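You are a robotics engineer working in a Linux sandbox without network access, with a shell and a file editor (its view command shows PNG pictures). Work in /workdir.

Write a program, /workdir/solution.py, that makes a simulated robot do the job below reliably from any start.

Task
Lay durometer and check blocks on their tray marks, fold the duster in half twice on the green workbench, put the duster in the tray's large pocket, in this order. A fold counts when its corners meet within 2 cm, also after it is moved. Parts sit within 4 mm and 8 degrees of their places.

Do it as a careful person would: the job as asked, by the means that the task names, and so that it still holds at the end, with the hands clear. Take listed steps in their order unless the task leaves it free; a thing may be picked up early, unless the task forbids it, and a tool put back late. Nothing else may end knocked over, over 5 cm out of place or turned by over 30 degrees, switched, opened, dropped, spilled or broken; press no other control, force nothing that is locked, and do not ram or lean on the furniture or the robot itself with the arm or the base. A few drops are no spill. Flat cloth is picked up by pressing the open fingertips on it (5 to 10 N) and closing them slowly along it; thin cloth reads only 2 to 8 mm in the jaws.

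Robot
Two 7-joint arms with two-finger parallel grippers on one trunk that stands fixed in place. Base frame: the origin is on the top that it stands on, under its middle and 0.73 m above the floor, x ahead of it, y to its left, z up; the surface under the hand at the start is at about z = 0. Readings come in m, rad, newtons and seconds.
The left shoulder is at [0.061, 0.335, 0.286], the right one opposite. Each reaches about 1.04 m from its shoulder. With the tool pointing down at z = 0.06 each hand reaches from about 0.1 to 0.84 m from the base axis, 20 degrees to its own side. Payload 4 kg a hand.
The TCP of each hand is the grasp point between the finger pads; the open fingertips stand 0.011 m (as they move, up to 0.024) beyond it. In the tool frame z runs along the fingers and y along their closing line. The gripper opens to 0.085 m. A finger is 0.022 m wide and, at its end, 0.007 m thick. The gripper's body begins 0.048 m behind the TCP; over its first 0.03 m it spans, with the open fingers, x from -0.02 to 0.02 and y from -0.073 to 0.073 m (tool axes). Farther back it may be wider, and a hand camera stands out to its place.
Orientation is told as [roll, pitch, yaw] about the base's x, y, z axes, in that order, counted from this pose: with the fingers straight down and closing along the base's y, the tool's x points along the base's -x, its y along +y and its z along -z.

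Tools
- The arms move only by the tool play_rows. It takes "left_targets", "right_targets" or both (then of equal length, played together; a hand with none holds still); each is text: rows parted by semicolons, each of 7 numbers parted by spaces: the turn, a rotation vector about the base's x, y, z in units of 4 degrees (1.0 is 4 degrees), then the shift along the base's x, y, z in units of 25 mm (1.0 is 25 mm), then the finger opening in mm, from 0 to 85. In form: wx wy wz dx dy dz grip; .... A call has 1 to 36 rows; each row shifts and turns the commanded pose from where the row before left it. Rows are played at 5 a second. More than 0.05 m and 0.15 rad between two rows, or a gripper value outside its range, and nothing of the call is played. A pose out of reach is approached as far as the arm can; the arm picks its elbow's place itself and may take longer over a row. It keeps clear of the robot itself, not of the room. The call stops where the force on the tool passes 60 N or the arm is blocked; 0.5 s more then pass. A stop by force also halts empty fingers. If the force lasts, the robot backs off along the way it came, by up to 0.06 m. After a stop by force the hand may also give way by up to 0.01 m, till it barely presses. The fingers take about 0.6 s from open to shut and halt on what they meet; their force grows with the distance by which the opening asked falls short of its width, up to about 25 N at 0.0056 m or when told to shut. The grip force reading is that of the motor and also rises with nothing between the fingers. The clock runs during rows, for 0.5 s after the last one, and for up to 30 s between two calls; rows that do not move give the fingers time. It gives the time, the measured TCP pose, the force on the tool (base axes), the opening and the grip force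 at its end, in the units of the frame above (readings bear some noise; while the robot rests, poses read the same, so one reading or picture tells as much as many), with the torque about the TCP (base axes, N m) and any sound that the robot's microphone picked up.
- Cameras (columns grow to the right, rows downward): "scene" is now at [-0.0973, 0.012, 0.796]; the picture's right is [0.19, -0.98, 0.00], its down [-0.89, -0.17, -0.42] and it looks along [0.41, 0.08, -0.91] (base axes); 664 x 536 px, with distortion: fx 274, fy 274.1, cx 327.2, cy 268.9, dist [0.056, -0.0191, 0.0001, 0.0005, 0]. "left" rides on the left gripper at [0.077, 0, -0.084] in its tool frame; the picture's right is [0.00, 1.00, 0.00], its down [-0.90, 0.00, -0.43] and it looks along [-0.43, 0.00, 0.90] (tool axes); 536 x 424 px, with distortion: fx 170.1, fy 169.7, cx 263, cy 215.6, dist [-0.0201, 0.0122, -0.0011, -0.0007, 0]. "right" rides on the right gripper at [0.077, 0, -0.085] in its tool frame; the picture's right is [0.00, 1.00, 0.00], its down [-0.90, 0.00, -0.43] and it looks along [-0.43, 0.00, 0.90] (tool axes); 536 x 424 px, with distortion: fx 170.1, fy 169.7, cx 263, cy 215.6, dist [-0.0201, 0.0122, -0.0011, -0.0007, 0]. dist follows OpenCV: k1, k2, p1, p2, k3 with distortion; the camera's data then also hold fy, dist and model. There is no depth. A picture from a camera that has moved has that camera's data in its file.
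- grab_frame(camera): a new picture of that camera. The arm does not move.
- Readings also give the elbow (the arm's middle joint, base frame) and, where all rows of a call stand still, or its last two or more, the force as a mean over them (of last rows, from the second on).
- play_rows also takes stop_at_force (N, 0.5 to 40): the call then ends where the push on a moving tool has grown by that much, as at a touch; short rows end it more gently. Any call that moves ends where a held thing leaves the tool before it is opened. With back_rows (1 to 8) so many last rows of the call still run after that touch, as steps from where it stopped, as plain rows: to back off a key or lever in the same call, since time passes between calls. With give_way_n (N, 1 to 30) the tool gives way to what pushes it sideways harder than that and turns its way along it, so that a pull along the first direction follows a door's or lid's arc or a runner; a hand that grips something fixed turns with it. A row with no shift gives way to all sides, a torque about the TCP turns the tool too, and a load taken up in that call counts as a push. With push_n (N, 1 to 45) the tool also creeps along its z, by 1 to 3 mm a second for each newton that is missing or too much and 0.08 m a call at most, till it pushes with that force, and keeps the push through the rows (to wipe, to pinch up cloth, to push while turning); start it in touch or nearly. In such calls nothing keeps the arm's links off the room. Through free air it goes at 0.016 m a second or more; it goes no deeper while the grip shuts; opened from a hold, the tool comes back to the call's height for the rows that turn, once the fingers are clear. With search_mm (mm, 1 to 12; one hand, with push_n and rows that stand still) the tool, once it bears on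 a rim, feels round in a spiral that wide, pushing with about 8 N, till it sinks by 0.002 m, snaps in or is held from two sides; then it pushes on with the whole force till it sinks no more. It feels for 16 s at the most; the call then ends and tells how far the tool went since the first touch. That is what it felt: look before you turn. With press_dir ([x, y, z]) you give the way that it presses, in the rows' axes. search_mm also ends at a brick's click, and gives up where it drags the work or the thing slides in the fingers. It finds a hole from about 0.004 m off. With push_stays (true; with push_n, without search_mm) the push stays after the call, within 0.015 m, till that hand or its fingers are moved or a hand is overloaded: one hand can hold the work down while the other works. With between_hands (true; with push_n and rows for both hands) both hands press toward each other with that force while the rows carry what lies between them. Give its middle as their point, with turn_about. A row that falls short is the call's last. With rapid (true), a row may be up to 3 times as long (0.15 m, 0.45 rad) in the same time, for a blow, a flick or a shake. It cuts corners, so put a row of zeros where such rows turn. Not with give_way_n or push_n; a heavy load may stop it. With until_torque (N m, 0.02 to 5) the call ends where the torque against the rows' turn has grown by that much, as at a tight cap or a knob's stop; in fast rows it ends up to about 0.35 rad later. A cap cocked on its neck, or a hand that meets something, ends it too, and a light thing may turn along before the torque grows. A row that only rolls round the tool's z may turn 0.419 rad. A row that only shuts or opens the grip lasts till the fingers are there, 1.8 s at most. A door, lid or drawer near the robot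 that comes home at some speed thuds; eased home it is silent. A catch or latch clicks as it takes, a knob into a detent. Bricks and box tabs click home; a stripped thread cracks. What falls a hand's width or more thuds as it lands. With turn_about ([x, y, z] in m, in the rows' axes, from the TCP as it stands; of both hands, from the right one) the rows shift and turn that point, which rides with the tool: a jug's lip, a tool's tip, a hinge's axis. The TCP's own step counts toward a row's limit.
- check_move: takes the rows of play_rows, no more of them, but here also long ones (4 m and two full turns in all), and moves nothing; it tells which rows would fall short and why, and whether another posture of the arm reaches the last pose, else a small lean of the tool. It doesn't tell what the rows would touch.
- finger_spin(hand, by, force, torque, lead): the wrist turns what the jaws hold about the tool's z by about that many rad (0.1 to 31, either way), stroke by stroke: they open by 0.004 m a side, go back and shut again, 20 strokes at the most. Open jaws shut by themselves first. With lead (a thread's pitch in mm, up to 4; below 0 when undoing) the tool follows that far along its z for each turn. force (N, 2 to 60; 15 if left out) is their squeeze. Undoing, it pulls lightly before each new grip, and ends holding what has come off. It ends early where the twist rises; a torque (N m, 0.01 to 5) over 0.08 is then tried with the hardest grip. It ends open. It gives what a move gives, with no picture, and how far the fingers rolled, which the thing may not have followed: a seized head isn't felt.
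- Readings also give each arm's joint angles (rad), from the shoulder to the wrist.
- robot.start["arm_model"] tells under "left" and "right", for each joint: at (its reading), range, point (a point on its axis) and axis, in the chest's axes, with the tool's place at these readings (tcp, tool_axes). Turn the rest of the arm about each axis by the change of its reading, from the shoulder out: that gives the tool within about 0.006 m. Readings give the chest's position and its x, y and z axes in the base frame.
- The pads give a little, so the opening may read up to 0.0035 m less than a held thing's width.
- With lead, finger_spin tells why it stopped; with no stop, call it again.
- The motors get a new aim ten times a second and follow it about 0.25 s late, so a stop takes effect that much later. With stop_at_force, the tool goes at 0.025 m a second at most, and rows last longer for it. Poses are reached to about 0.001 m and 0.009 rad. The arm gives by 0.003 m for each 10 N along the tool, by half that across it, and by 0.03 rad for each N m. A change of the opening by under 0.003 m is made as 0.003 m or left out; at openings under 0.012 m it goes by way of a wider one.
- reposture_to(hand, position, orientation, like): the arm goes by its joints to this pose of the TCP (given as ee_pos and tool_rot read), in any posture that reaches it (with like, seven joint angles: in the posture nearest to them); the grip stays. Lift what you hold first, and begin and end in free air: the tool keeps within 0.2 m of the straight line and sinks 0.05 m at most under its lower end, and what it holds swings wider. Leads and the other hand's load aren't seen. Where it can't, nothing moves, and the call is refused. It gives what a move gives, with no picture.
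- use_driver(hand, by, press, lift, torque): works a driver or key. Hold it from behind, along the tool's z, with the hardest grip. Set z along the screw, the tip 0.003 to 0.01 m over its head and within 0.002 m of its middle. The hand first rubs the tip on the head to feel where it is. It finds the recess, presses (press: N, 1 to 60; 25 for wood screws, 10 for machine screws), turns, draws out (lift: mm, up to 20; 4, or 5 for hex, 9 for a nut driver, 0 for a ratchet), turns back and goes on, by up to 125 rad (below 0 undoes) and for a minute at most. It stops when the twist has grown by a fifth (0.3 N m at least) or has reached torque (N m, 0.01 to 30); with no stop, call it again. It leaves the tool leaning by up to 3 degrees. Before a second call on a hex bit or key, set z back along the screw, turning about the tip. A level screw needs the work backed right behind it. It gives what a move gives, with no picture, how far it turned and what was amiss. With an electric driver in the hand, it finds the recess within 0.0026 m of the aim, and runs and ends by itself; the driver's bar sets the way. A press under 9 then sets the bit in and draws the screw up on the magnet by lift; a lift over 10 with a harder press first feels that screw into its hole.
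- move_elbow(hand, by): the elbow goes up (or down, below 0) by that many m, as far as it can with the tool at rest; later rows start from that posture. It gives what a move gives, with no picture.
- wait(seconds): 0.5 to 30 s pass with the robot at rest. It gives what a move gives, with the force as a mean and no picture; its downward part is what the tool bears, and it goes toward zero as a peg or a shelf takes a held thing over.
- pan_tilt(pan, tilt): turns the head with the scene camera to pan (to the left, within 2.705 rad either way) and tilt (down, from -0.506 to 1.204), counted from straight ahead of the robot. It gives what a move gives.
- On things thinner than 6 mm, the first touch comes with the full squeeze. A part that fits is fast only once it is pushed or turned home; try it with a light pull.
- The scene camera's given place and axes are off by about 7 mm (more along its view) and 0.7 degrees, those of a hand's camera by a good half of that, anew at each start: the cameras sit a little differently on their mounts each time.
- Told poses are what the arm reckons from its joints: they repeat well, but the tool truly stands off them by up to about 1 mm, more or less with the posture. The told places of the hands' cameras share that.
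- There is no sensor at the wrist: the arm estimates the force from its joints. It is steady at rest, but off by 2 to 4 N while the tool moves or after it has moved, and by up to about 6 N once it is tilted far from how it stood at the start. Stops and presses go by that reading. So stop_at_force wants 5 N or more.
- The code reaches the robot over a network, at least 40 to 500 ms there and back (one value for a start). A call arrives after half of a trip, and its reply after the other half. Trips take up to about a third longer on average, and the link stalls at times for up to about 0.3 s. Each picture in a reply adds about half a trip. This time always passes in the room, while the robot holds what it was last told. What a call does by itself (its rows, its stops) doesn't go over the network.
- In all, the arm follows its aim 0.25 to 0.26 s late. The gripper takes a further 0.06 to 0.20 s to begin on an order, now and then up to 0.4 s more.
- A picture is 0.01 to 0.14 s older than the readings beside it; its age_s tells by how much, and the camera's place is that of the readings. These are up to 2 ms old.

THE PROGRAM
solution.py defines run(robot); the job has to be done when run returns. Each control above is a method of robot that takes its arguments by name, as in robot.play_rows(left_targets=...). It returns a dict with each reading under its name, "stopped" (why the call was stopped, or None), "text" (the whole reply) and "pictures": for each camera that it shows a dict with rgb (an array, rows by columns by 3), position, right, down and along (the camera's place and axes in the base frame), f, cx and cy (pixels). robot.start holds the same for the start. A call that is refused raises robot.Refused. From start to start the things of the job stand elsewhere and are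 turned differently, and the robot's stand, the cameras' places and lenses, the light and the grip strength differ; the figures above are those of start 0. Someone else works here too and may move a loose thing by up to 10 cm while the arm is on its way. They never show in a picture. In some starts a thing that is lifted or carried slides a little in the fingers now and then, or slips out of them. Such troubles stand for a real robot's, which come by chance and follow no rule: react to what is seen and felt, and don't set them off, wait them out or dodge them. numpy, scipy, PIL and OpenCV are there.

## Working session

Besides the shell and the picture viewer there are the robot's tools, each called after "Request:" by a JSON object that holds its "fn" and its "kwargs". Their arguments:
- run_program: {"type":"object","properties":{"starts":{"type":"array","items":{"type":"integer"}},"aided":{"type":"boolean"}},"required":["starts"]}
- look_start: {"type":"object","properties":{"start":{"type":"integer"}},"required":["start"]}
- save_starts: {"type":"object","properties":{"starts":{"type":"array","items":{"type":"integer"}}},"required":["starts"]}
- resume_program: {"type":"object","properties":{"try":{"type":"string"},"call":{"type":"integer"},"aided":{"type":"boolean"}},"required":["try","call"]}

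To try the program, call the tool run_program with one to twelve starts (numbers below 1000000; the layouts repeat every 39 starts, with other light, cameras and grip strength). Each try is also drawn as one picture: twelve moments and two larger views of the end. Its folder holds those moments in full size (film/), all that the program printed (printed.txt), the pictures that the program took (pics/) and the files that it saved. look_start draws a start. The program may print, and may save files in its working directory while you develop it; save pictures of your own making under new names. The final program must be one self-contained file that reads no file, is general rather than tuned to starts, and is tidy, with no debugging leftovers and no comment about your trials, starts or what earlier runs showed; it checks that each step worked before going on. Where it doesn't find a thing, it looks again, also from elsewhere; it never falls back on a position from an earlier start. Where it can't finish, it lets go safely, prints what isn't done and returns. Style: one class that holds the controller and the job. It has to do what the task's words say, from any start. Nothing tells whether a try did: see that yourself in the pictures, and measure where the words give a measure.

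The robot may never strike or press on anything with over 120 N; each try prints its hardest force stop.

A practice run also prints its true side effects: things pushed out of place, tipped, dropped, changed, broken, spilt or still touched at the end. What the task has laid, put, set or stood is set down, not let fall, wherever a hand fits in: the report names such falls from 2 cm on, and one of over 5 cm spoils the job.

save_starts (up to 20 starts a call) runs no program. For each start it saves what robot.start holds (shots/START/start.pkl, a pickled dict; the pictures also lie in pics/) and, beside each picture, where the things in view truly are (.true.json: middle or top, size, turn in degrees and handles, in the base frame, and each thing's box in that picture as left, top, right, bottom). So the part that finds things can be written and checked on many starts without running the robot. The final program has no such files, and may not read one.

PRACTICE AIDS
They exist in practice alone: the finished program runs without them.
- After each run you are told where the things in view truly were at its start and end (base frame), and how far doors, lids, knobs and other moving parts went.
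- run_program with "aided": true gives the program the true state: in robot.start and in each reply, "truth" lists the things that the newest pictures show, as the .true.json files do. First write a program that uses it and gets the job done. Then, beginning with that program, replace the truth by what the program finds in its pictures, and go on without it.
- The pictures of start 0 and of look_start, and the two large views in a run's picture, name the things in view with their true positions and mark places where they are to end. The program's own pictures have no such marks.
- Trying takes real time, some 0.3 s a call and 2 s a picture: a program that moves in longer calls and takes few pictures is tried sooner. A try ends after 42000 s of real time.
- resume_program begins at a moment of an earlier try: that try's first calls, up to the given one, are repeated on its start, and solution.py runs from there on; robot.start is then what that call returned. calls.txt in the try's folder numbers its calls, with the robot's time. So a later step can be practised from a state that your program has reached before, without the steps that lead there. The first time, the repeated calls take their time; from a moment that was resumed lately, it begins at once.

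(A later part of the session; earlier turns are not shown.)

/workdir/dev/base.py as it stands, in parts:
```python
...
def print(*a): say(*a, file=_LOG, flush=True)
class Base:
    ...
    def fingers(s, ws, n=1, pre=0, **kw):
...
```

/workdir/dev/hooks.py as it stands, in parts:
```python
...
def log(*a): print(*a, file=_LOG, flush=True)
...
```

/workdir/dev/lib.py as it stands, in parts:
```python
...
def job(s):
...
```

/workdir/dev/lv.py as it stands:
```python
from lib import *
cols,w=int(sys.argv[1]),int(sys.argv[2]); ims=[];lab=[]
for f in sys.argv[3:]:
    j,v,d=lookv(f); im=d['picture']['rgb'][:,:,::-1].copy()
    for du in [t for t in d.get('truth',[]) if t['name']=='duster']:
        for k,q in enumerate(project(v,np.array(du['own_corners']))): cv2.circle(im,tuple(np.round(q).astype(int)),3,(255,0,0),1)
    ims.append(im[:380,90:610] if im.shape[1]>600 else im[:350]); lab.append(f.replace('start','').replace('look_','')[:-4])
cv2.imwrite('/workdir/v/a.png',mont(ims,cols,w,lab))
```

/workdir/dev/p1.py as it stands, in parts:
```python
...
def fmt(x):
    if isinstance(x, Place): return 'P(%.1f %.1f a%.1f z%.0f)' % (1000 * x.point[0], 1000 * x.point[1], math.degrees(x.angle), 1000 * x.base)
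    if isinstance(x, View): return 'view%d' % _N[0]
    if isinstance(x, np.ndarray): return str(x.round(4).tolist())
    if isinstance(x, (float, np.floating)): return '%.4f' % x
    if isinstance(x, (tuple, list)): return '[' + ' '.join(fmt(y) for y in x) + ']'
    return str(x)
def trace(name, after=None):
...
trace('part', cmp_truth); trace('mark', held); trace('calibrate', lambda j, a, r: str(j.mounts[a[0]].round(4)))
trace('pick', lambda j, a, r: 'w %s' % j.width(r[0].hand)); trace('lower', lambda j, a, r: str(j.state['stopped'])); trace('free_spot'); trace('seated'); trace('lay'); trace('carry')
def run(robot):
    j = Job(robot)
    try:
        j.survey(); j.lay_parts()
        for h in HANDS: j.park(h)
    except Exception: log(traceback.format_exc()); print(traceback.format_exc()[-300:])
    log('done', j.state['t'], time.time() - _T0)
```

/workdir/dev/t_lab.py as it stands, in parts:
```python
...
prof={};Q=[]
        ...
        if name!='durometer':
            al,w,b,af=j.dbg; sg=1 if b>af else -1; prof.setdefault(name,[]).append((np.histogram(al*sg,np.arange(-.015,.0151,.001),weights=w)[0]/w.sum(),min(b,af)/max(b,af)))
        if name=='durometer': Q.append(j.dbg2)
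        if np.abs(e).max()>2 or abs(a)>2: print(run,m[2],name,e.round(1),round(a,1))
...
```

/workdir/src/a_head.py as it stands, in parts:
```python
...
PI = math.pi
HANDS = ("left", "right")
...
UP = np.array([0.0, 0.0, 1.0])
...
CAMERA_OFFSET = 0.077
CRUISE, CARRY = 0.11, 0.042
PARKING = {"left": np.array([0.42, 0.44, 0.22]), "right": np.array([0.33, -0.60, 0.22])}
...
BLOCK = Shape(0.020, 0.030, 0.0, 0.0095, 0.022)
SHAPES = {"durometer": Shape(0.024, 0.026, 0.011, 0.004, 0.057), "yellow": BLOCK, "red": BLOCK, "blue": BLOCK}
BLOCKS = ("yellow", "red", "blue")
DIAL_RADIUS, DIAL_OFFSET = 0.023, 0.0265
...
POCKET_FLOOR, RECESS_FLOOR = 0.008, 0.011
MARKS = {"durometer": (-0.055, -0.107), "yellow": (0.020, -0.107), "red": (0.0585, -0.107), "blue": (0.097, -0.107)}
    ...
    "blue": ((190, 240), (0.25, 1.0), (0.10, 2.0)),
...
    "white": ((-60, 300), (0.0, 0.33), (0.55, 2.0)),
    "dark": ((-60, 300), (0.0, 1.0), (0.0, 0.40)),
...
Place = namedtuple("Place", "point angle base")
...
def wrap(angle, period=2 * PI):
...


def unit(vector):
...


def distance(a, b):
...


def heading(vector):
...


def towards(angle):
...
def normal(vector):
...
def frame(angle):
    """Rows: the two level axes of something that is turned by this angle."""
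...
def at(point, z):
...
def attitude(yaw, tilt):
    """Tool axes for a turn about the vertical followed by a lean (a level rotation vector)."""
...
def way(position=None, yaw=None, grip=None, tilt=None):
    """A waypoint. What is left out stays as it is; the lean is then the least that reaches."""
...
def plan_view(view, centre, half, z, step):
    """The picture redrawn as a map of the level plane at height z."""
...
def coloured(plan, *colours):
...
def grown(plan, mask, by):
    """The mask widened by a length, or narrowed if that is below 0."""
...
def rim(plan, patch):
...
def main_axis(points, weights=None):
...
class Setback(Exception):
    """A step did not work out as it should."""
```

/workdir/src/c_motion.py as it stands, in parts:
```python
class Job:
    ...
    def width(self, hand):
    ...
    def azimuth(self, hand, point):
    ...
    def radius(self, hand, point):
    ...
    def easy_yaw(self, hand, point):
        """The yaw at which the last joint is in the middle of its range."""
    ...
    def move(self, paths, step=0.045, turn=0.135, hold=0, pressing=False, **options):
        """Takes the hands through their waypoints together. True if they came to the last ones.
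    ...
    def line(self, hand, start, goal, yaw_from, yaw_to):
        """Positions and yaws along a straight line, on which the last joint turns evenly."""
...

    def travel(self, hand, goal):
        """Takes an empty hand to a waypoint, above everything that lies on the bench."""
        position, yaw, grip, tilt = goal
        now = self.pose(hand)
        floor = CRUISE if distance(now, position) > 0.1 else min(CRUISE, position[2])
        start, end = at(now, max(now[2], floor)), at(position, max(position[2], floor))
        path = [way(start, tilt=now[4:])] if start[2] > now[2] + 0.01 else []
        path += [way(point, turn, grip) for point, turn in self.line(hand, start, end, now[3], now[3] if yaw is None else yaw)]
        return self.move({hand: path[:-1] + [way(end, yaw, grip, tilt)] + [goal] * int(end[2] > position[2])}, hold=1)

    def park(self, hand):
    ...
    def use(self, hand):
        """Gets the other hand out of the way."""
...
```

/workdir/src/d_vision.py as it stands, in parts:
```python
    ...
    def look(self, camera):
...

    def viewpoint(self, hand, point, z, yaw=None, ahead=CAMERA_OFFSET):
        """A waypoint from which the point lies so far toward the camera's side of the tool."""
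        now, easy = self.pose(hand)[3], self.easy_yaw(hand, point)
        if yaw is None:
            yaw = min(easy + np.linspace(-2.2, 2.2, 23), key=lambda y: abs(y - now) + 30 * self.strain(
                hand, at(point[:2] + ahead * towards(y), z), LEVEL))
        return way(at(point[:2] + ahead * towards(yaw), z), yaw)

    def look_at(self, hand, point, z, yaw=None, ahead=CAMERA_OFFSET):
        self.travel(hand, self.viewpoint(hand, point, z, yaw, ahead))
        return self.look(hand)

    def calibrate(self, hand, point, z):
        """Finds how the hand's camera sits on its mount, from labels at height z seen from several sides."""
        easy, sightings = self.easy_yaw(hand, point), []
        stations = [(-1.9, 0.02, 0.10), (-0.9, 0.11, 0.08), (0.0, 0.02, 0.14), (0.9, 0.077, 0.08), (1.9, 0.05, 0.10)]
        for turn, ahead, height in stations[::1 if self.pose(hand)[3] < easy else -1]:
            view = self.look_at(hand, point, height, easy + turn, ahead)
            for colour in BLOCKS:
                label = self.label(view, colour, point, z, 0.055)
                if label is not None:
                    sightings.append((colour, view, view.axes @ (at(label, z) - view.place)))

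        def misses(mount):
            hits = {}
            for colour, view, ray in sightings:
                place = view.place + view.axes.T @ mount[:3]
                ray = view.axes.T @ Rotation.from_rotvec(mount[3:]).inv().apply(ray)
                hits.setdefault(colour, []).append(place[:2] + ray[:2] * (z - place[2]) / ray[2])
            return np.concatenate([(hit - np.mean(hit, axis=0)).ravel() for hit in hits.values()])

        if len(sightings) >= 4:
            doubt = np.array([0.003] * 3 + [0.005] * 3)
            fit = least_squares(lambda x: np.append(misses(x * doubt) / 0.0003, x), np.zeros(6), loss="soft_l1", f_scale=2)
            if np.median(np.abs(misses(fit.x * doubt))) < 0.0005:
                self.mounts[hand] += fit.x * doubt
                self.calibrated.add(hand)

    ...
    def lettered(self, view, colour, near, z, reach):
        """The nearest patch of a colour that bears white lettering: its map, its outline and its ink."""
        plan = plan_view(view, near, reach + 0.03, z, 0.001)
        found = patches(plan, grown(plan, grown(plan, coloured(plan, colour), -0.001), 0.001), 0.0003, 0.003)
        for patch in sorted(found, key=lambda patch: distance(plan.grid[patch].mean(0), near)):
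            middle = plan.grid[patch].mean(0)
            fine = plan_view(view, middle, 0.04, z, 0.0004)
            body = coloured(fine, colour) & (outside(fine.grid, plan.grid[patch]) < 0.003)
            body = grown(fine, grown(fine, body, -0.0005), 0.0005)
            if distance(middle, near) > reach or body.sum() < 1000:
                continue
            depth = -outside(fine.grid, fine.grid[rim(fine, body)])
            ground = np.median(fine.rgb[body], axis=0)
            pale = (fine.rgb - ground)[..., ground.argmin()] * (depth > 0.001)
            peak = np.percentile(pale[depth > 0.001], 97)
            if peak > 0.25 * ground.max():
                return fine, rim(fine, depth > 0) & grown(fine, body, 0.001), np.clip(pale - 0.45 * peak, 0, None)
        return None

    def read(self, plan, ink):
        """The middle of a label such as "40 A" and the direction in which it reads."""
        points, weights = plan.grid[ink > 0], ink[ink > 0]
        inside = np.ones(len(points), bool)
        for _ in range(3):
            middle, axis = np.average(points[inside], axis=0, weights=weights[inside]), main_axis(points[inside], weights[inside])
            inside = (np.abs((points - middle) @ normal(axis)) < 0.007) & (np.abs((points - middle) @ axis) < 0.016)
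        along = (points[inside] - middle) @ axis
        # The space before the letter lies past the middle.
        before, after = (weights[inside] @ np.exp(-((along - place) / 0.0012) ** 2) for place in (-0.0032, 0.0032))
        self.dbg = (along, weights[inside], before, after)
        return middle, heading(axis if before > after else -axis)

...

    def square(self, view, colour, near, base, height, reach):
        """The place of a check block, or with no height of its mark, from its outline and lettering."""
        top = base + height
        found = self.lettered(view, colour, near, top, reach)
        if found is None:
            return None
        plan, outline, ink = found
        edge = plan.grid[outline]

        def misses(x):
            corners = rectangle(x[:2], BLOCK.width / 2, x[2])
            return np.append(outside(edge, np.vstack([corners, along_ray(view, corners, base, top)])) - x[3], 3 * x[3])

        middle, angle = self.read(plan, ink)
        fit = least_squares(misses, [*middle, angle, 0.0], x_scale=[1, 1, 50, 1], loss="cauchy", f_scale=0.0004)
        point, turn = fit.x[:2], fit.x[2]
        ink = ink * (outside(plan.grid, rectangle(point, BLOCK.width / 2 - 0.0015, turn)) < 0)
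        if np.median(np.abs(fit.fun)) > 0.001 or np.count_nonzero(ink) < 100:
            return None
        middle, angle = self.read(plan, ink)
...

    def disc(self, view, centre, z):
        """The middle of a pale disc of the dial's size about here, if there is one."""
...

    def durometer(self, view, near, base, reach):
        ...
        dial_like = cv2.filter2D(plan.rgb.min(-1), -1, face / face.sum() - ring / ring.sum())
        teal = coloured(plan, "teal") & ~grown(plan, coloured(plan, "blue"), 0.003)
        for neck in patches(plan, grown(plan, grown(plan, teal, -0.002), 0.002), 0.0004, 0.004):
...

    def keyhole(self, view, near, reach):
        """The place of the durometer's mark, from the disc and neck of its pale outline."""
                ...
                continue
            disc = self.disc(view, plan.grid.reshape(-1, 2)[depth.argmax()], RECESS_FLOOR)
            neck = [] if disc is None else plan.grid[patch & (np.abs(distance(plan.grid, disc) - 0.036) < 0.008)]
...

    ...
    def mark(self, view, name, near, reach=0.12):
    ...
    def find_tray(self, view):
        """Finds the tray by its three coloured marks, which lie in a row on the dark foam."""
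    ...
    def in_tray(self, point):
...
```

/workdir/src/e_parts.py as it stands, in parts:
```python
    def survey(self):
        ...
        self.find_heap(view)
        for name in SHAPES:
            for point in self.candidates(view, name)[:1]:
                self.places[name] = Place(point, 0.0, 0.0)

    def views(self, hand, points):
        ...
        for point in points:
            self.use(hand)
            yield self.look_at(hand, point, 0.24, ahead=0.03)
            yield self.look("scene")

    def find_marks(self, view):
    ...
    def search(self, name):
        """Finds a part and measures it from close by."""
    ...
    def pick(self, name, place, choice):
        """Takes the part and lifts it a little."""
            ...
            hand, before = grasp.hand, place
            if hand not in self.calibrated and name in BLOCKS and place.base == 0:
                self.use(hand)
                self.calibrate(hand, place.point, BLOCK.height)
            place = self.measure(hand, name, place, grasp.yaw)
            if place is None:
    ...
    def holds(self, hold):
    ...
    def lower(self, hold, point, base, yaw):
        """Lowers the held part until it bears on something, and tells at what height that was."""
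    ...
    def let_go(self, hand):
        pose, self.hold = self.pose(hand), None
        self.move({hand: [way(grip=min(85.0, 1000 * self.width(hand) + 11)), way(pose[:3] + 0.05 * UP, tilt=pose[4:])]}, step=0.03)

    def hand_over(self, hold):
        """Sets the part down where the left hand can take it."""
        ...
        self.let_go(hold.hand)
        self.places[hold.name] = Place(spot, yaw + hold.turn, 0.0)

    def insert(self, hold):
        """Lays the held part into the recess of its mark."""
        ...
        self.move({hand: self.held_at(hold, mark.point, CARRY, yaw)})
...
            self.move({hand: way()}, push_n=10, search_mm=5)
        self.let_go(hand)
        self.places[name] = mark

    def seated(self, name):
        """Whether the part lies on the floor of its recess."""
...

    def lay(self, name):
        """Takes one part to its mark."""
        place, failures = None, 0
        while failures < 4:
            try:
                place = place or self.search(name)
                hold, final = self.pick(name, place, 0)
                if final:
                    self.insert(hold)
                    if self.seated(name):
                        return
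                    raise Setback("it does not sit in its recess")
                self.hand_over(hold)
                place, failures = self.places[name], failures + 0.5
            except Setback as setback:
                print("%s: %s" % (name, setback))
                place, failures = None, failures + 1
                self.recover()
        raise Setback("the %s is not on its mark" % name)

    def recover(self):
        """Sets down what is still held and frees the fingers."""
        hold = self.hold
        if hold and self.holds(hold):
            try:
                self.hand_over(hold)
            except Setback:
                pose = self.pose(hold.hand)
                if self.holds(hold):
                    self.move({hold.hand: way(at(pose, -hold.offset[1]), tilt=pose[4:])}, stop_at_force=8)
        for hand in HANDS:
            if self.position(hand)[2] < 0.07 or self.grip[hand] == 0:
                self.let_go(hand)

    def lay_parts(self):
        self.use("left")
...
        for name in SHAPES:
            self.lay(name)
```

View /workdir/v/a.png

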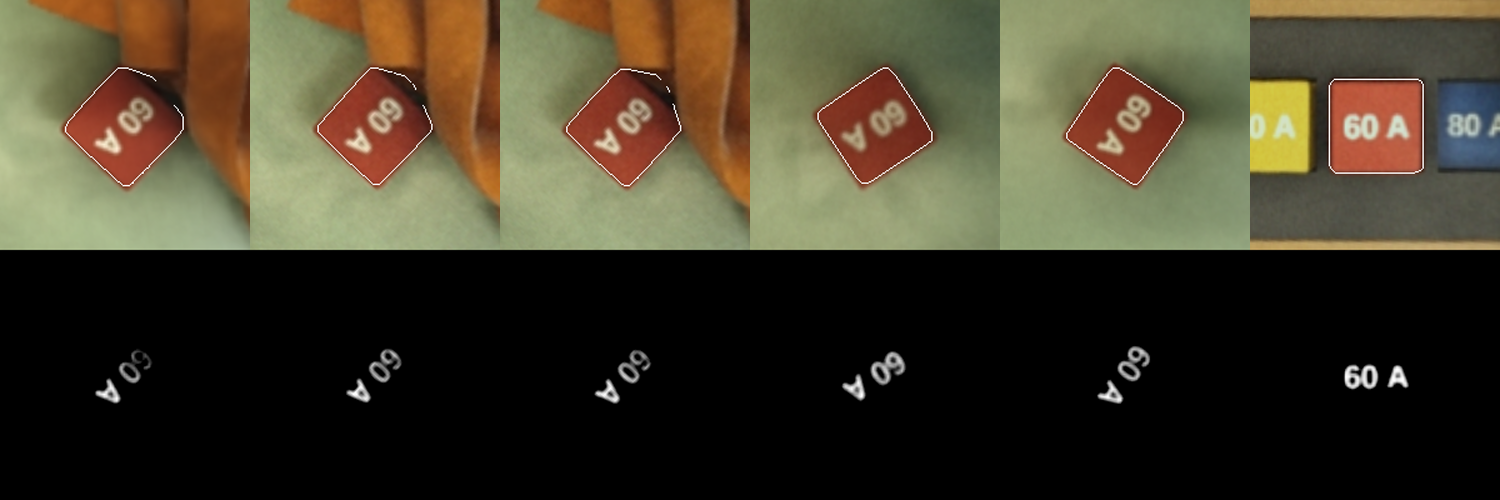

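```bash
cd /workdir; python3 - <<'E'
s=open('src/d_vision.py').read()
s=s.replace('''            ground = np.median(fine.rgb[body], axis=0)
            pale = (fine.rgb - ground)[..., ground.argmin()] * (depth > 0.001)
            peak = np.percentile(pale[depth > 0.001], 97)
            if peak > 0.25 * ground.max():
                return fine, rim(fine, depth > 0) & grown(fine, body, 0.001), np.clip(pale - 0.45 * peak, 0, None)
''','''            ground = np.median(fine.rgb[body], axis=0)
            pale = fine.rgb[..., ground.argmin()] / (fine.rgb[..., ground.argmax()] + 0.03)
            pale = (pale - np.median(pale[body])) * (depth > 0.0015)
            peak = np.percentile(pale[depth > 0.0015], 96)
            if peak > 0.18:
                return fine, rim(fine, depth > 0) & grown(fine, body, 0.001), np.clip(pale - 0.5 * peak, 0, peak / 2)
''')
a=s.index('    def read('); b=s.index('    def square')
s=s[:a]+'''    def lettering(self, plan, ink):
        """The middle of a line of lettering and the line's direction."""
        points, weights = plan.grid[ink > 0], ink[ink > 0]
        inside = np.ones(len(points), bool)
        for _ in range(3):
            middle, axis = np.average(points[inside], axis=0, weights=weights[inside]), main_axis(points[inside], weights[inside])
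            inside = (np.abs((points - middle) @ frame(heading(axis)).T) < (0.016, 0.007)).all(1)
        return middle, heading(axis)

    def label(self, view, colour, near, z, reach):
        found = self.lettered(view, colour, near, z, reach)
        return self.lettering(found[0], found[2])[0] if found else None

'''+s[b:]
a=s.index('        middle, angle = self.read(plan, ink)\n        fit'); b=s.index('    def disc')
s=s[:a]+'''        middle, angle = self.lettering(plan, ink)
        fit = least_squares(misses, [*middle, angle, 0.0], x_scale=[1, 1, 50, 1], loss="cauchy", f_scale=0.0004)
        point, angle = fit.x[:2], fit.x[2]
        if np.median(np.abs(fit.fun)) > 0.001 or distance(point, middle) > 0.005:
            return None
        # In a label such as "40 A" the space lies just past the middle.
        along, across = np.moveaxis((plan.grid - point) @ frame(angle).T, -1, 0)
        before, after = (ink[(np.abs(along - place) < 0.0015) & (np.abs(across) < 0.007)].sum() for place in (-0.0023, 0.0023))
        self.dbg = (along[ink > 0], ink[ink > 0], before, after)
        return Place(point, angle if before > after else wrap(angle + PI), base)

'''+s[b:]
a=s.index('        teal = coloured(plan, "teal") & ~grown(plan, coloured(plan, "blue"), 0.003)'); b=s.index('    def keyhole')
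s=s[:a]+'''        dial_like[distance(plan.grid, near) > reach + DIAL_OFFSET] = 0
        for _ in range(6):
            guess = plan.grid.reshape(-1, 2)[dial_like.argmax()]
            dial = self.disc(view, guess, top)
            axis = None if dial is None else self.neck(view, dial, base)
            if axis is not None:
                return Place(dial + DIAL_OFFSET * axis, heading(axis), base)
            dial_like[distance(plan.grid, guess) < 0.015] = 0
        return None

    def neck(self, view, dial, base):
        """The direction in which a teal neck leaves the dial. Its side shows too, so it is mapped at half its height."""
        plan = plan_view(view, dial, 0.07, base + 0.013, 0.001)
        ring = (np.abs(distance(plan.grid, dial) - 0.047) < 0.011) & plan.seen & ~coloured(plan, "blue")
        red, green, blue = plan.rgb[ring].T
        teal = (green + blue - 2 * red) / (green + 0.1)
        teal = np.clip(teal - np.median(teal) - 0.07, 0, 0.1)
        spokes = plan.grid[ring] - dial
        spokes /= np.linalg.norm(spokes, axis=1)[:, None]
        axis = max((towards(angle) for angle in np.arange(0, 2 * PI, 0.1)), key=lambda axis: teal[spokes @ axis > 0.96].sum())
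        self.dbg3 = teal[spokes @ axis > 0.98].mean() if (spokes @ axis > 0.98).any() else 0
        if teal[spokes @ axis > 0.98].sum() < 15:
            return None
        return unit(teal[spokes @ axis > 0.87] @ spokes[spokes @ axis > 0.87])

'''+s[b:]
open('src/d_vision.py','w').write(s)
s=open('dev/t_lab.py').read()
s=s.replace("Q.append(j.dbg2)","Q.append((*j.dbg2,j.dbg3))")
open('dev/t_lab.py','w').write(s)
E
cd dev; python3 t_lab.py 024_start0 024_start1 024_start28 024_start9 2>&1 | cut -c1-130| grep -v 'start9 [2-9][0-9].*true'
```

```text
024_start0 11 durometer true [-11.6  -0.3] dz 1.0 0 seen [-13.5  -0.2] label False mark (array([516.9, 290.7]), 89.6) [0.7111 0.02
024_start0 12 durometer true [-11.8  -0.1] dz 0.4 0 seen [-39.6 -27.3] label False mark (array([516.6, 290.6]), 89.5) [0.7556 0.02
024_start0 13 durometer true [-11.9  -0.7] dz -0.4 0 seen [-13.1  -0.8] label False mark None [0.9778 0.0215 0.9778 0.0215]
024_start0 18 durometer [ 25.5 158.7] -40.7
024_start0 20 durometer true [-11.   -0.9] dz 1.2 1 seen [-46.4 -26.4] label False mark (array([516.7, 290.4]), 89.6) [0.7222 0.02
024_start0 23 yellow [ 0.1 -2.5] -0.0
024_start0 31 yellow true [ 0.1 -0.5] dz -0.0 1 seen [-4.5 -0.1] label [-2.2  0.1] mark (array([516.3, 365.6]), 90.0) 
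024_start0 37 red true [ 0.4 -0.9] dz -0.1 1 seen [-3.7 -0.1] label [-2.3 -0.1] mark (array([516.4, 403.6]), 90.1) 
024_start0 46 blue true [-0.6 -0.6] dz -0.1 1 seen [-2.6 -0.6] label [-5.1 -0.3] mark (array([516.2, 440.9]), 89.9) 
024_start1 7 durometer [-3.4  1.9] -1.0
024_start1 8 durometer NONE
024_start1 10 durometer true [-12.5  -0.3] dz -0.1 0 seen [-14.1  -0.5] label False mark (array([517. , 290.3]), 89.5) [0.7333 0.0
024_start1 11 durometer [ 1.1 -0.5] -2.5
024_start1 13 yellow [ 2.2 -1.5] -0.4
024_start1 21 yellow true [ 0.9 -0.1] dz 0.5 1 seen [-3.4 -0.7] label [-1.4 -0.6] mark (array([516.8, 365.1]), 90.0) 
024_start1 27 red true [-0.5  0.6] dz -0.2 1 seen [-2.1 -0.3] label [-3.5 -0.2] mark (array([516.8, 403.3]), 89.9) 
024_start1 32 blue true [-0.  -0.5] dz -0.3 1 seen [-2.6 -0.6] label [-4.5 -0.6] mark (array([516.5, 440.7]), 90.0) 
024_start28 13 durometer true [-10.6   0.3] dz -4.3 8 seen [-16.7   0.3] label False mark (array([516.6, 290.5]), 92.1) [0.6111 0.
024_start28 14 durometer true [-10.8   0.5] dz -4.7 9 seen [-16.2  -0.3] label False mark (array([517.3, 290.8]), 89.5) [0.9111 0.
024_start28 18 durometer NONE
024_start28 22 durometer true [-11.6   0.2] dz -1.7 0 seen [-13.6   0.5] label False mark (array([518.7, 295.3]), 89.2) [0.7556 0.
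024_start28 33 yellow true [-0.8  0.2] dz 0.3 1 seen [-4.5 -0.4] label [-2.5 -0.5] mark (array([517.9, 369.9]), 90.1) 
024_start28 39 red true [-1.8 -0.6] dz -1.7 1 seen [-6.   0.2] label [-5.3  0.1] mark (array([518. , 408.6]), 90.1) 
024_start28 45 blue true [-0.9  0.3] dz -0.4 0 seen [-2.3 -0.8] label [-4.7 -0.3] mark (array([516.8, 445.7]), 90.0) 
024_start9 15 durometer true [-12.9   0.4] dz 0.7 0 seen [-13.8   0.7] label False mark (array([417.5, 290.4]), 89.6) [0.7333 0.02
024_start9 16 durometer true [-12.    0.2] dz 0.5 0 seen [-40.2 -26.7] label False mark (array([417.5, 290.4]), 89.4) [0.7444 0.02
024_start9 17 durometer true [-11.4   0. ] dz 0.7 0 seen [-13.5  -3.6] label False mark None [1.     0.0215 1.     0.0215]
yellow [0 0 0 0 1 3 5 7 8 6 6 8 7 7 7 2 0 0 0 3 6 7 7 6 3 1 0 0 0 0] worst ratios [0.0208 0.0282 0.0306]
red [0 0 0 0 1 6 8 6 7 5 5 7 6 6 7 3 0 0 0 3 6 6 7 6 4 1 0 0 0 0] worst ratios [0.0192 0.0212 0.026 ]
blue [0 0 0 0 3 6 7 7 7 6 6 7 7 7 5 2 0 0 1 4 5 6 6 5 3 0 0 0 0 0] worst ratios [0.0397 0.0495 0.0876]
[[0.6778 0.7667 0.9778 1.    ]
 [0.0211 0.0224 0.0232 0.0246]
 [0.0745 0.0997 0.1    0.1   ]]
```

```bash
cd /workdir/dev; grep -h 'view18 \|view8 ' ../runs/024_start{0,1,28}/log.txt | cut -c1-150; python3 lv.py 3 536 024_start0/look_018.pkl 024_start1/look_008.pkl 024_start28/look_018.pkl
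```

```text
29 part [view8 durometer [0.4965, -0.3886] 0.0000] -> P(496.9 -389.4 a-126.7 z0) err [0.9 0.6] yaw 0.3 z 0.012 tilt 0
85 part [view18 durometer [0.4844, 0.132] 0.0000] -> P(489.8 120.4 a127.0 z0) err [-0.2  1.4] yaw -1.0 z 0.012 tilt 0
30 part [view8 durometer [0.2206, -0.266] 0.0000] -> P(222.8 -267.3 a-126.3 z0) err [-1.2  0.7] yaw -1.3 z 0.012 tilt 0
28 part [view8 durometer [0.3803, -0.4229] 0.0000] -> P(379.4 -421.9 a174.7 z0) err [ 0.4 -0.9] yaw -0.3 z 0.012 tilt 0
110 part [view18 durometer [0.5292, 0.3695] 0.0080] -> P(554.0 322.6 a-160.8 z8) err [35.  27.6] yaw 109.2 z 0.023 tilt 0
```

View /workdir/v/a.png

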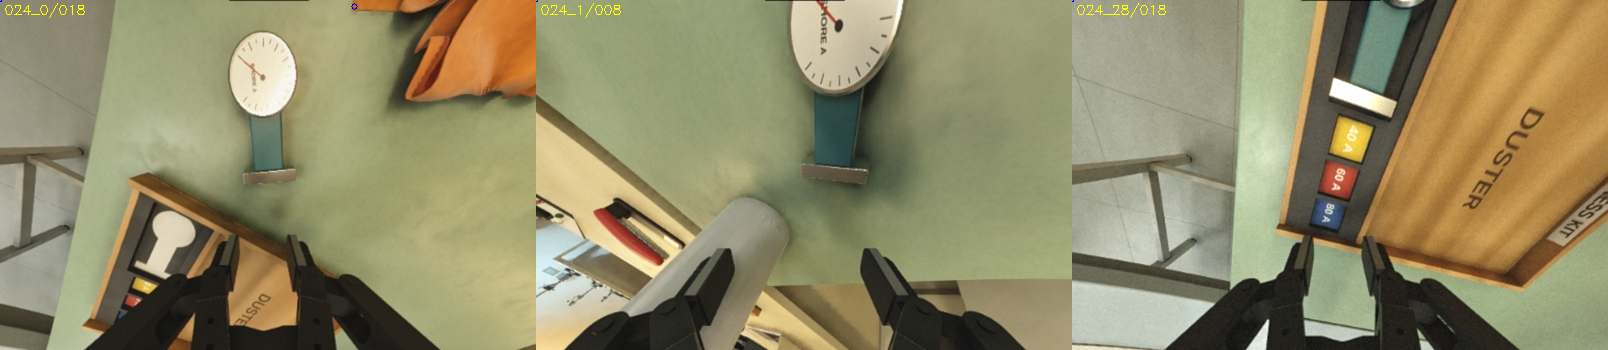

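```bash
cd /workdir; python3 - <<'E'
s=open('src/d_vision.py').read()
s=s.replace('''& plan.seen & ~coloured(plan, "blue")
        red, green, blue = plan.rgb[ring].T
        teal = (green + blue - 2 * red) / (green + 0.1)
        teal = np.clip(teal - np.median(teal) - 0.07, 0, 0.1)
''','''& plan.seen
        red, green, blue = plan.rgb[ring].T
        teal = (green + blue - 2 * red) / (green + 0.1)
        teal = np.clip(teal - max(np.median(teal) + 0.05, 0.06), 0, 0.07) * coloured(plan, "neck")[ring]
''').replace("if teal[spokes @ axis > 0.98].sum() < 15:","if teal[spokes @ axis > 0.98].sum() < 12:")
s=s.replace("        self.dbg = (along[ink > 0], ink[ink > 0], before, after)\n","")
a=s.index('    def viewpoint'); b=s.index('    def calibrate')
s=s[:a]+'''    def viewpoint(self, hand, point, z, yaw=None, ahead=CAMERA_OFFSET):
        """A waypoint at height z from which the point lies so far beside the tool's axis, on the camera's side."""
        now, axis, options = self.pose(hand)[3], -normal(towards(self.azimuth(hand, point))), []
        for turn in self.easy_yaw(hand, point) + np.linspace(-2.2, 2.2, 15) if yaw is None else [yaw]:
            for lean in sorted(np.arange(-0.7, 0.71, 0.1), key=abs):
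                axes = attitude(turn, lean * axis)
                beside = at(point, 0.0) - ahead * axes[:, 0]
                position = beside + axes[:, 2] * (z - beside[2]) / axes[2, 2]
                strain = self.strain(hand, position, lean * axis)
                options.append((100 * strain + abs(lean) + 0.1 * abs(turn - now), way(position, turn, None, lean * axis)))
                if strain == 0:
                    break
        return min(options, key=lambda option: option[0])[1]

    def look_at(self, hand, point, z, yaw=None, ahead=CAMERA_OFFSET):
        """Takes a picture of the point with one hand, while the other makes room."""
        other = HANDS[hand == "left"]
        self.travel({hand: self.viewpoint(hand, point, z, yaw, ahead), **self.parking(other)})
        return self.look(hand)

'''+s[b:]
open('src/d_vision.py','w').write(s)
s=open('src/a_head.py').read()
s=s.replace('''    "teal": ((124, 190), (0.13, 1.0), (0.10, 0.8)),
''','''    "teal": ((124, 190), (0.15, 1.0), (0.10, 0.6)),
    "neck": ((105, 195), (0.13, 1.0), (0.10, 0.8)),
''')
open('src/a_head.py','w').write(s)
s=open('src/c_motion.py').read()
a=s.index('    def travel')
s=s[:a]+'''    def travel(self, goals):
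        """Takes empty hands to their waypoints, above everything that lies on the bench."""
        paths = {}
        for hand, (position, yaw, grip, tilt) in goals.items():
            now = self.pose(hand)
            floor = CRUISE if distance(now, position) > 0.12 else min(CRUISE, position[2])
            start, end = at(now, max(now[2], floor)), at(position, max(position[2], floor))
            stations = self.line(hand, start, end, now[3], now[3] if yaw is None else yaw)[:-1]
            paths[hand] = [way(start, tilt=now[4:])] * int(start[2] > now[2] + 0.035)
            paths[hand] += [way(point, turn, grip) for point, turn in stations] + [way(position, yaw, grip, tilt)]
        return not paths or self.move(paths, step=0.049, turn=0.145, hold=1)

    def twist(self, hand):
        return self.pose(hand)[3] - self.easy_yaw(hand, self.position(hand))

    def parking(self, *hands):
        """Waypoints out of the way, for those of the hands that are not there yet."""
        return {hand: way(PARKING[hand], self.easy_yaw(hand, PARKING[hand]) + np.clip(self.twist(hand), -1.5, 1.5))
                for hand in hands if np.linalg.norm(self.position(hand) - PARKING[hand]) > 0.02}
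'''
open('src/c_motion.py','w').write(s)
s=open('src/e_parts.py').read()
s=s.replace('''            self.use(hand)
            yield self.look_at''','''            yield self.look_at''').replace('''        self.use(hand)
        for _ in range(3):
            self.sight''','''        for _ in range(3):
            self.sight''').replace('''            if hand not in self.calibrated and name in BLOCKS and place.base == 0:
                self.use(hand)
                self.calibrate(hand, place.point, BLOCK.height)
''','')
s=s.replace('''        self.places[hold.name] = Place(spot, yaw + hold.turn, 0.0)
''','''        self.places[hold.name] = Place(spot, yaw + hold.turn, 0.0)
''')
s=s.replace('''    def insert(self, hold):''','''    def insert(self, hold, feel):''')
s=s.replace('''        if self.lower(hold, mark.point, RECESS_FLOOR, yaw) > RECESS_FLOOR + 0.0035:
            self.move({hand: way()}, push_n=10, search_mm=5)
        self.let_go(hand)
''','''        base = self.lower(hold, mark.point, RECESS_FLOOR, yaw)
        if base > RECESS_FLOOR + 0.004 and feel:
            self.move({hand: way()}, push_n=10, search_mm=5)
            base = self.position(hand)[2] + hold.offset[1]
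        if base > RECESS_FLOOR + 0.004:
            raise Setback("it does not go into its recess")
        self.let_go(hand)
''')
a=s.index('    def lay(self'); b=s.index('    def recover')
s=s[:a]+'''    def lay(self, name):
        """Takes one part to its mark."""
        place, insertions, mishaps = None, 0, 0
        for _ in range(12):
            try:
                place = place or self.search(name)
                if name in BLOCKS and "right" not in self.calibrated and 0.3 < self.radius("right", place.point) < 0.56:
                    self.calibrate("right", place.point, place.base + BLOCK.height)
                hold, final = self.pick(name, place, mishaps // 2 % 3)
                if not final:
                    self.hand_over(hold)
                    place, mishaps = self.places[name], 0
                    continue
                insertions += 1
                self.insert(hold, feel=insertions > 1)
                if self.seated(name):
                    return
                raise Setback("it does not sit in its recess")
            except Setback as setback:
                print("%s: %s" % (name, setback))
                mishaps += self.hold is None
                place = self.places[name] if self.recover() else None
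        raise Setback("the %s is not on its mark" % name)

    def recover(self):
        """Frees the fingers. True if they held a part, which now stands on the bench."""
        hold = self.hold
        if hold and self.holds(hold):
            try:
                self.hand_over(hold)
                return True
            except Setback:
                pose = self.pose(hold.hand)
                if self.holds(hold):
                    self.move({hold.hand: way(at(pose, -hold.offset[1]), tilt=pose[4:])}, stop_at_force=8)
        for hand in HANDS:
            if self.position(hand)[2] < 0.07 or self.grip[hand] == 0:
                self.let_go(hand)
        return False

    def lay_parts(self):
        for name in SHAPES:
            if "left" not in self.calibrated:
                self.calibrate("left", self.in_tray(MARKS["red"]), RECESS_FLOOR + BLOCK.height * (name == "blue"))
            self.lay(name)
'''
s=s.replace('''RECESS_FLOOR + BLOCK.height * (name == "blue"))''','''RECESS_FLOOR)''').replace('''        for name in SHAPES:
            if "left" not in self.calibrated:
                self.calibrate("left", self.in_tray(MARKS["red"]), RECESS_FLOOR)
            self.lay(name)''','''        for _ in range(3):
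            self.calibrate("left", self.in_tray(MARKS["red"]), RECESS_FLOOR)
            if "left" in self.calibrated:
                break
            self.find_marks(self.look("left"))
        self.find_tray(self.look("left"))
        for name in SHAPES:
            self.lay(name)''')
s=s.replace('''self.move({hand: [way(grip=min(85.0, 1000 * self.width(hand) + 11)), way(pose[:3] + 0.05 * UP, tilt=pose[4:])]}, step=0.03)''','''opening = min(85.0, max(20.0, 1000 * self.width(hand) + 11))
        self.move({hand: [way(grip=opening), way(pose[:3] + 0.05 * UP, tilt=pose[4:])]}, step=0.03)''')
open('src/e_parts.py','w').write(s)
s=open('dev/p1.py').read()
s=s.replace("for h in HANDS: j.park(h)","j.travel(j.parking(*HANDS)); j.look('scene')").replace("str(j.state['stopped']))","'touch' if j.state['stopped'] else '')")
s=s.replace("    if isinstance(x, View)","    if isinstance(x, Hold): return 'H(%s %s %.2f %.1f)' % (x.hand[0], x.name[0], x.pitch, x.turn)\n    if isinstance(x, View)").replace(" trace('carry')","").replace(" trace('free_spot');","")
open('dev/p1.py','w').write(s)
s=open('dev/t_lab.py').read()
s=s.replace("            al,w,b,af=j.dbg; sg=1 if b>af else -1; prof.setdefault(name,[]).append((np.histogram(al*sg,np.arange(-.015,.0151,.001),weights=w)[0]/w.sum(),min(b,af)/max(b,af)))","            pass")
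open('dev/t_lab.py','w').write(s)
E
cd dev;  python3 t_lab.py 024_start0 024_start1 024_start28 024_start9 2>&1 | cut -c1-130| grep -v 'true'; cd ..; dev/mk.sh p1 ""
```

```text
024_start0 10 durometer [-1.   1.6] -3.1
024_start0 23 yellow [ 0.1 -2.5] -0.0
024_start1 7 durometer [-3.4  2. ] -1.0
024_start1 8 durometer NONE
024_start1 13 yellow [ 2.2 -1.5] -0.4
024_start28 18 durometer NONE
[[0.6778 0.7889 0.9778 1.    ]
 [0.0216 0.0224 0.0232 0.0246]
 [0.0692 0.0695 0.07   0.07  ]]
```

Request:
{"fn": "run_program", "kwargs": {"starts": [9,13,36,38,7,31,4,23], "aided": true}}

```text
start 9: the program ran to its end; ended at 171 s after 115 calls; force stops 0; side effects: none; picture: runs/025_start9/film.png
truly, at the start (base frame, m): dial durometer middle [0.375, -0.397, 0.012], turned 25.0 degrees; check block middle [0.139, -0.3, 0.01], turned -72.0 degrees; check block middle [0.428, -0.229, 0.01], turned 89.0 degrees; check block middle [0.355, -0.21, 0.01], turned -7.0 degrees; duster middle [0.274, 0.012, 0.019], its own corners [[0.351, -0.032, 0.028], [0.296, 0.082, 0.001], [0.253, 0.142, 0.006], [0.263, -0.067, 0.001]], 30% lying open; green workbench top [0.17, 0.083, 0.0], turned 90.0 degrees; tray's large pocket top [0.267, 0.345, 0.008], turned 90.0 degrees; wooden kit tray middle [0.31, 0.345, 0.015], turned 90.0 degrees
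truly, at the end (base frame, m): dial durometer middle [0.418, 0.29, 0.023], turned 89.0 degrees; check block middle [0.417, 0.365, 0.021], turned 90.0 degrees; check block middle [0.417, 0.403, 0.021], turned 90.0 degrees; check block middle [0.417, 0.441, 0.021], turned 90.0 degrees; duster middle [0.274, 0.012, 0.019], its own corners [[0.351, -0.032, 0.028], [0.296, 0.082, 0.001], [0.253, 0.142, 0.006], [0.263, -0.067, 0.001]], 30% lying open; green workbench top [0.17, 0.083, 0.0], turned 90.0 degrees; tray's large pocket top [0.267, 0.345, 0.008], turned 90.0 degrees; wooden kit tray middle [0.31, 0.345, 0.015], turned 90.0 degrees
truly, parts that move: stapler arm turns from 0 (shut) to 9 (open) degrees: -0 at the start, -0 to -0 on the way, -0 at the end

start 13: the program ran to its end; ended at 296 s after 206 calls; force stops 0; side effects: none; picture: runs/025_start13/film.png
truly, at the start (base frame, m): dial durometer middle [0.394, -0.573, 0.012], turned -22.0 degrees; check block middle [0.238, -0.598, 0.01], turned 136.0 degrees; check block middle [0.252, -0.418, 0.01], turned 124.0 degrees; check block middle [0.44, -0.437, 0.01], turned -34.0 degrees; duster middle [0.269, -0.259, 0.021], its own corners [[0.355, -0.272, 0.021], [0.279, -0.18, 0.001], [0.308, -0.208, 0.048], [0.229, -0.349, 0.001]], 24% lying open; green workbench top [0.17, -0.117, 0.0], turned 90.0 degrees; tray's large pocket top [0.267, 0.145, 0.008], turned 90.0 degrees; wooden kit tray middle [0.31, 0.145, 0.015], turned 90.0 degrees
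truly, at the end (base frame, m): dial durometer middle [0.418, 0.09, 0.023], turned 89.0 degrees; check block middle [0.417, 0.166, 0.021], turned 90.0 degrees; check block middle [0.417, 0.204, 0.021], turned 90.0 degrees; check block middle [0.417, 0.242, 0.021], turned 90.0 degrees; duster middle [0.269, -0.259, 0.021], its own corners [[0.355, -0.272, 0.021], [0.279, -0.18, 0.001], [0.308, -0.208, 0.048], [0.229, -0.349, 0.001]], 24% lying open; green workbench top [0.17, -0.117, 0.0], turned 90.0 degrees; tray's large pocket top [0.267, 0.145, 0.008], turned 90.0 degrees; wooden kit tray middle [0.31, 0.145, 0.015], turned 90.0 degrees
durometer: it was not found
durometer: it was not found
durometer: it does not go into its recess
blue: it was not found

start 36: the program ran to its end; ended at 260 s after 180 calls; force stops 0; side effects: none; picture: runs/025_start36/film.png
truly, at the start (base frame, m): dial durometer middle [0.44, -0.649, 0.012], turned -4.0 degrees; check block middle [0.185, -0.476, 0.01], turned -151.0 degrees; check block middle [0.47, -0.423, 0.01], turned -166.0 degrees; check block middle [0.394, -0.47, 0.01], turned -53.0 degrees; duster middle [0.351, -0.303, 0.02], its own corners [[0.441, -0.325, 0.016], [0.369, -0.231, 0.001], [0.379, -0.225, 0.001], [0.301, -0.401, 0.001]], 24% lying open; green workbench top [0.22, -0.167, 0.0], turned 90.0 degrees; tray's large pocket top [0.317, 0.095, 0.008], turned 90.0 degrees; wooden kit tray middle [0.36, 0.095, 0.015], turned 90.0 degrees
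truly, at the end (base frame, m): dial durometer middle [0.467, 0.039, 0.023], turned 89.0 degrees; check block middle [0.467, 0.114, 0.021], turned 90.0 degrees; check block middle [0.466, 0.154, 0.021], turned 90.0 degrees; check block middle [0.466, 0.191, 0.021], turned 90.0 degrees; duster middle [0.351, -0.303, 0.02], its own corners [[0.441, -0.325, 0.016], [0.369, -0.231, 0.001], [0.379, -0.225, 0.001], [0.301, -0.401, 0.001]], 24% lying open; green workbench top [0.22, -0.167, 0.0], turned 90.0 degrees; tray's large pocket top [0.317, 0.095, 0.008], turned 90.0 degrees; wooden kit tray middle [0.36, 0.095, 0.015], turned 90.0 degrees
truly, parts that move: stapler arm turns from 0 (shut) to 9 (open) degrees: -0 at the start, -0 to -0 on the way, -0 at the end
durometer: it was not found
red: it does not go into its recess

start 38: the program ran to its end; ended at 226 s after 151 calls; force stops 0; side effects: none; picture: runs/025_start38/film.png
truly, at the start (base frame, m): dial durometer middle [0.188, -0.373, 0.012], turned -168.0 degrees; check block middle [0.429, -0.419, 0.01], turned -56.0 degrees; check block middle [0.355, -0.245, 0.01], turned -150.0 degrees; check block middle [0.42, -0.295, 0.01], turned 167.0 degrees; duster middle [0.399, -0.038, 0.02], its own corners [[0.478, -0.093, 0.017], [0.486, 0.047, 0.025], [0.427, -0.019, 0.05], [0.355, -0.103, 0.001]], 28% lying open; green workbench top [0.22, 0.033, 0.0], turned 90.0 degrees; tray's large pocket top [0.317, 0.295, 0.008], turned 90.0 degrees; wooden kit tray middle [0.36, 0.295, 0.015], turned 90.0 degrees
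truly, at the end (base frame, m): dial durometer middle [0.468, 0.24, 0.023], turned 90.0 degrees; check block middle [0.468, 0.316, 0.021], turned 90.0 degrees; check block middle [0.468, 0.354, 0.021], turned 90.0 degrees; check block middle [0.468, 0.391, 0.021], turned 90.0 degrees; duster middle [0.399, -0.038, 0.02], its own corners [[0.478, -0.093, 0.017], [0.486, 0.047, 0.025], [0.427, -0.019, 0.05], [0.355, -0.103, 0.001]], 28% lying open; green workbench top [0.22, 0.033, 0.0], turned 90.0 degrees; tray's large pocket top [0.317, 0.295, 0.008], turned 90.0 degrees; wooden kit tray middle [0.36, 0.295, 0.015], turned 90.0 degrees
truly, parts that move: stapler arm turns from 0 (shut) to 9 (open) degrees: -0 at the start, -0 to -0 on the way, -0 at the end
durometer: the hand did not get there
yellow: the hand did not get there
blue: it is not in the fingers
blue: the hand did not get there

start 7: the program ran to its end; ended at 230 s after 160 calls; force stops 0; side effects: none; picture: runs/025_start7/film.png
truly, at the start (base frame, m): dial durometer middle [0.422, -0.378, 0.012], turned -93.0 degrees; check block middle [0.534, -0.198, 0.01], turned 164.0 degrees; check block middle [0.218, -0.328, 0.01], turned 52.0 degrees; check block middle [0.478, -0.199, 0.01], turned -149.0 degrees; duster middle [0.397, -0.001, 0.017], its own corners [[0.485, -0.051, 0.027], [0.494, 0.058, 0.018], [0.374, 0.154, 0.001], [0.355, -0.081, 0.001]], 36% lying open; green workbench top [0.27, 0.083, 0.0], turned 90.0 degrees; tray's large pocket top [0.367, 0.345, 0.008], turned 90.0 degrees; wooden kit tray middle [0.41, 0.345, 0.015], turned 90.0 degrees
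truly, at the end (base frame, m): dial durometer middle [0.517, 0.289, 0.023], turned 90.0 degrees; check block middle [0.516, 0.365, 0.021], turned 90.0 degrees; check block middle [0.517, 0.403, 0.021], turned 89.0 degrees; check block middle [0.517, 0.442, 0.021], turned 90.0 degrees; duster middle [0.397, -0.001, 0.017], its own corners [[0.485, -0.051, 0.027], [0.494, 0.058, 0.018], [0.374, 0.154, 0.001], [0.355, -0.081, 0.001]], 36% lying open; green workbench top [0.27, 0.083, 0.0], turned 90.0 degrees; tray's large pocket top [0.367, 0.345, 0.008], turned 90.0 degrees; wooden kit tray middle [0.41, 0.345, 0.015], turned 90.0 degrees
truly, parts that move: stapler arm turns from 0 (shut) to 9 (open) degrees: -0 at the start, -0 to -0 on the way, -0 at the end
durometer: it is not in the fingers
durometer: it is not in the fingers
durometer: it is not in the fingers
yellow: it is not in the fingers

start 31: the program ran to its end; ended at 202 s after 114 calls; force stops 0; side effects: none; picture: runs/025_start31/film.png
truly, at the start (base frame, m): dial durometer middle [0.346, -0.279, 0.012], turned 36.0 degrees; check block middle [0.453, -0.045, 0.01], turned 39.0 degrees; check block middle [0.394, -0.372, 0.01], turned -82.0 degrees; check block middle [0.448, -0.104, 0.01], turned -98.0 degrees; duster middle [0.364, 0.054, 0.021], its own corners [[0.448, 0.025, 0.024], [0.402, 0.137, 0.007], [0.355, 0.18, 0.001], [0.35, -0.022, 0.001]], 28% lying open; green workbench top [0.22, 0.133, 0.0], turned 90.0 degrees; tray's large pocket top [0.317, 0.395, 0.008], turned 90.0 degrees; wooden kit tray middle [0.36, 0.395, 0.015], turned 90.0 degrees
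truly, at the end (base frame, m): dial durometer middle [0.468, 0.34, 0.023], turned 90.0 degrees; check block middle [0.468, 0.416, 0.021], turned 90.0 degrees; check block middle [0.468, 0.455, 0.021], turned 90.0 degrees; check block middle [0.467, 0.492, 0.021], turned 90.0 degrees; duster middle [0.364, 0.054, 0.021], its own corners [[0.448, 0.025, 0.024], [0.402, 0.137, 0.007], [0.355, 0.18, 0.001], [0.35, -0.022, 0.001]], 28% lying open; green workbench top [0.22, 0.133, 0.0], turned 90.0 degrees; tray's large pocket top [0.317, 0.395, 0.008], turned 90.0 degrees; wooden kit tray middle [0.36, 0.395, 0.015], turned 90.0 degrees
red: it is not in the fingers

start 4: the program ran to its end; ended at 279 s after 149 calls; force stops 0; side effects: none; picture: runs/025_start4/film.png
truly, at the start (base frame, m): dial durometer middle [0.403, -0.268, 0.012], turned 8.0 degrees; check block middle [0.3, -0.376, 0.01], turned -178.0 degrees; check block middle [0.396, -0.467, 0.01], turned -98.0 degrees; check block middle [0.167, -0.357, 0.01], turned 100.0 degrees; duster middle [0.303, -0.104, 0.02], its own corners [[0.389, -0.113, 0.023], [0.359, -0.02, 0.017], [0.257, 0.027, 0.002], [0.288, -0.201, 0.001]], 32% lying open; green workbench top [0.17, -0.017, 0.0], turned 90.0 degrees; tray's large pocket top [0.267, 0.245, 0.008], turned 90.0 degrees
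truly, at the end (base frame, m): dial durometer middle [0.417, 0.189, 0.023], turned 90.0 degrees; check block middle [0.417, 0.265, 0.021], turned 90.0 degrees; check block middle [0.417, 0.304, 0.021], turned 90.0 degrees; check block middle [0.416, 0.341, 0.021], turned 90.0 degrees; duster middle [0.303, -0.104, 0.019], its own corners [[0.389, -0.113, 0.023], [0.359, -0.02, 0.017], [0.258, 0.027, 0.002], [0.288, -0.201, 0.001]], 32% lying open; green workbench top [0.17, -0.017, 0.0], turned 90.0 degrees; tray's large pocket top [0.267, 0.245, 0.008], turned 90.0 degrees; wooden kit tray middle [0.31, 0.245, 0.015], turned 90.0 degrees
truly, parts that move: stapler arm turns from 0 (shut) to 9 (open) degrees: -0 at the start, -0 to -0 on the way, -0 at the end
yellow: it does not go into its recess

start 23: the program ran to its end; ended at 207 s after 127 calls; force stops 0; side effects: none; picture: runs/025_start23/film.png
truly, at the start (base frame, m): dial durometer middle [0.468, -0.364, 0.012], turned 12.0 degrees; check block middle [0.291, -0.229, 0.01], turned -11.0 degrees; check block middle [0.333, -0.303, 0.01], turned 102.0 degrees; check block middle [0.265, -0.38, 0.01], turned -74.0 degrees; duster middle [0.311, -0.094, 0.02], its own corners [[0.409, -0.111, 0.028], [0.341, -0.015, 0.001], [0.247, 0.049, 0.002], [0.295, -0.196, 0.001]], 33% lying open; green workbench top [0.22, 0.033, 0.0], turned 90.0 degrees; tray's large pocket top [0.317, 0.295, 0.008], turned 90.0 degrees
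truly, at the end (base frame, m): dial durometer middle [0.468, 0.24, 0.023], turned 90.0 degrees; check block middle [0.467, 0.316, 0.021], turned 90.0 degrees; check block middle [0.467, 0.354, 0.021], turned 90.0 degrees; check block middle [0.466, 0.392, 0.021], turned 90.0 degrees; duster middle [0.311, -0.094, 0.02], its own corners [[0.409, -0.111, 0.028], [0.341, -0.015, 0.001], [0.247, 0.049, 0.002], [0.295, -0.196, 0.001]], 33% lying open; green workbench top [0.22, 0.033, 0.0], turned 90.0 degrees; tray's large pocket top [0.317, 0.295, 0.008], turned 90.0 degrees; wooden kit tray middle [0.36, 0.295, 0.015], turned 90.0 degrees
red: it does not go into its recess
```

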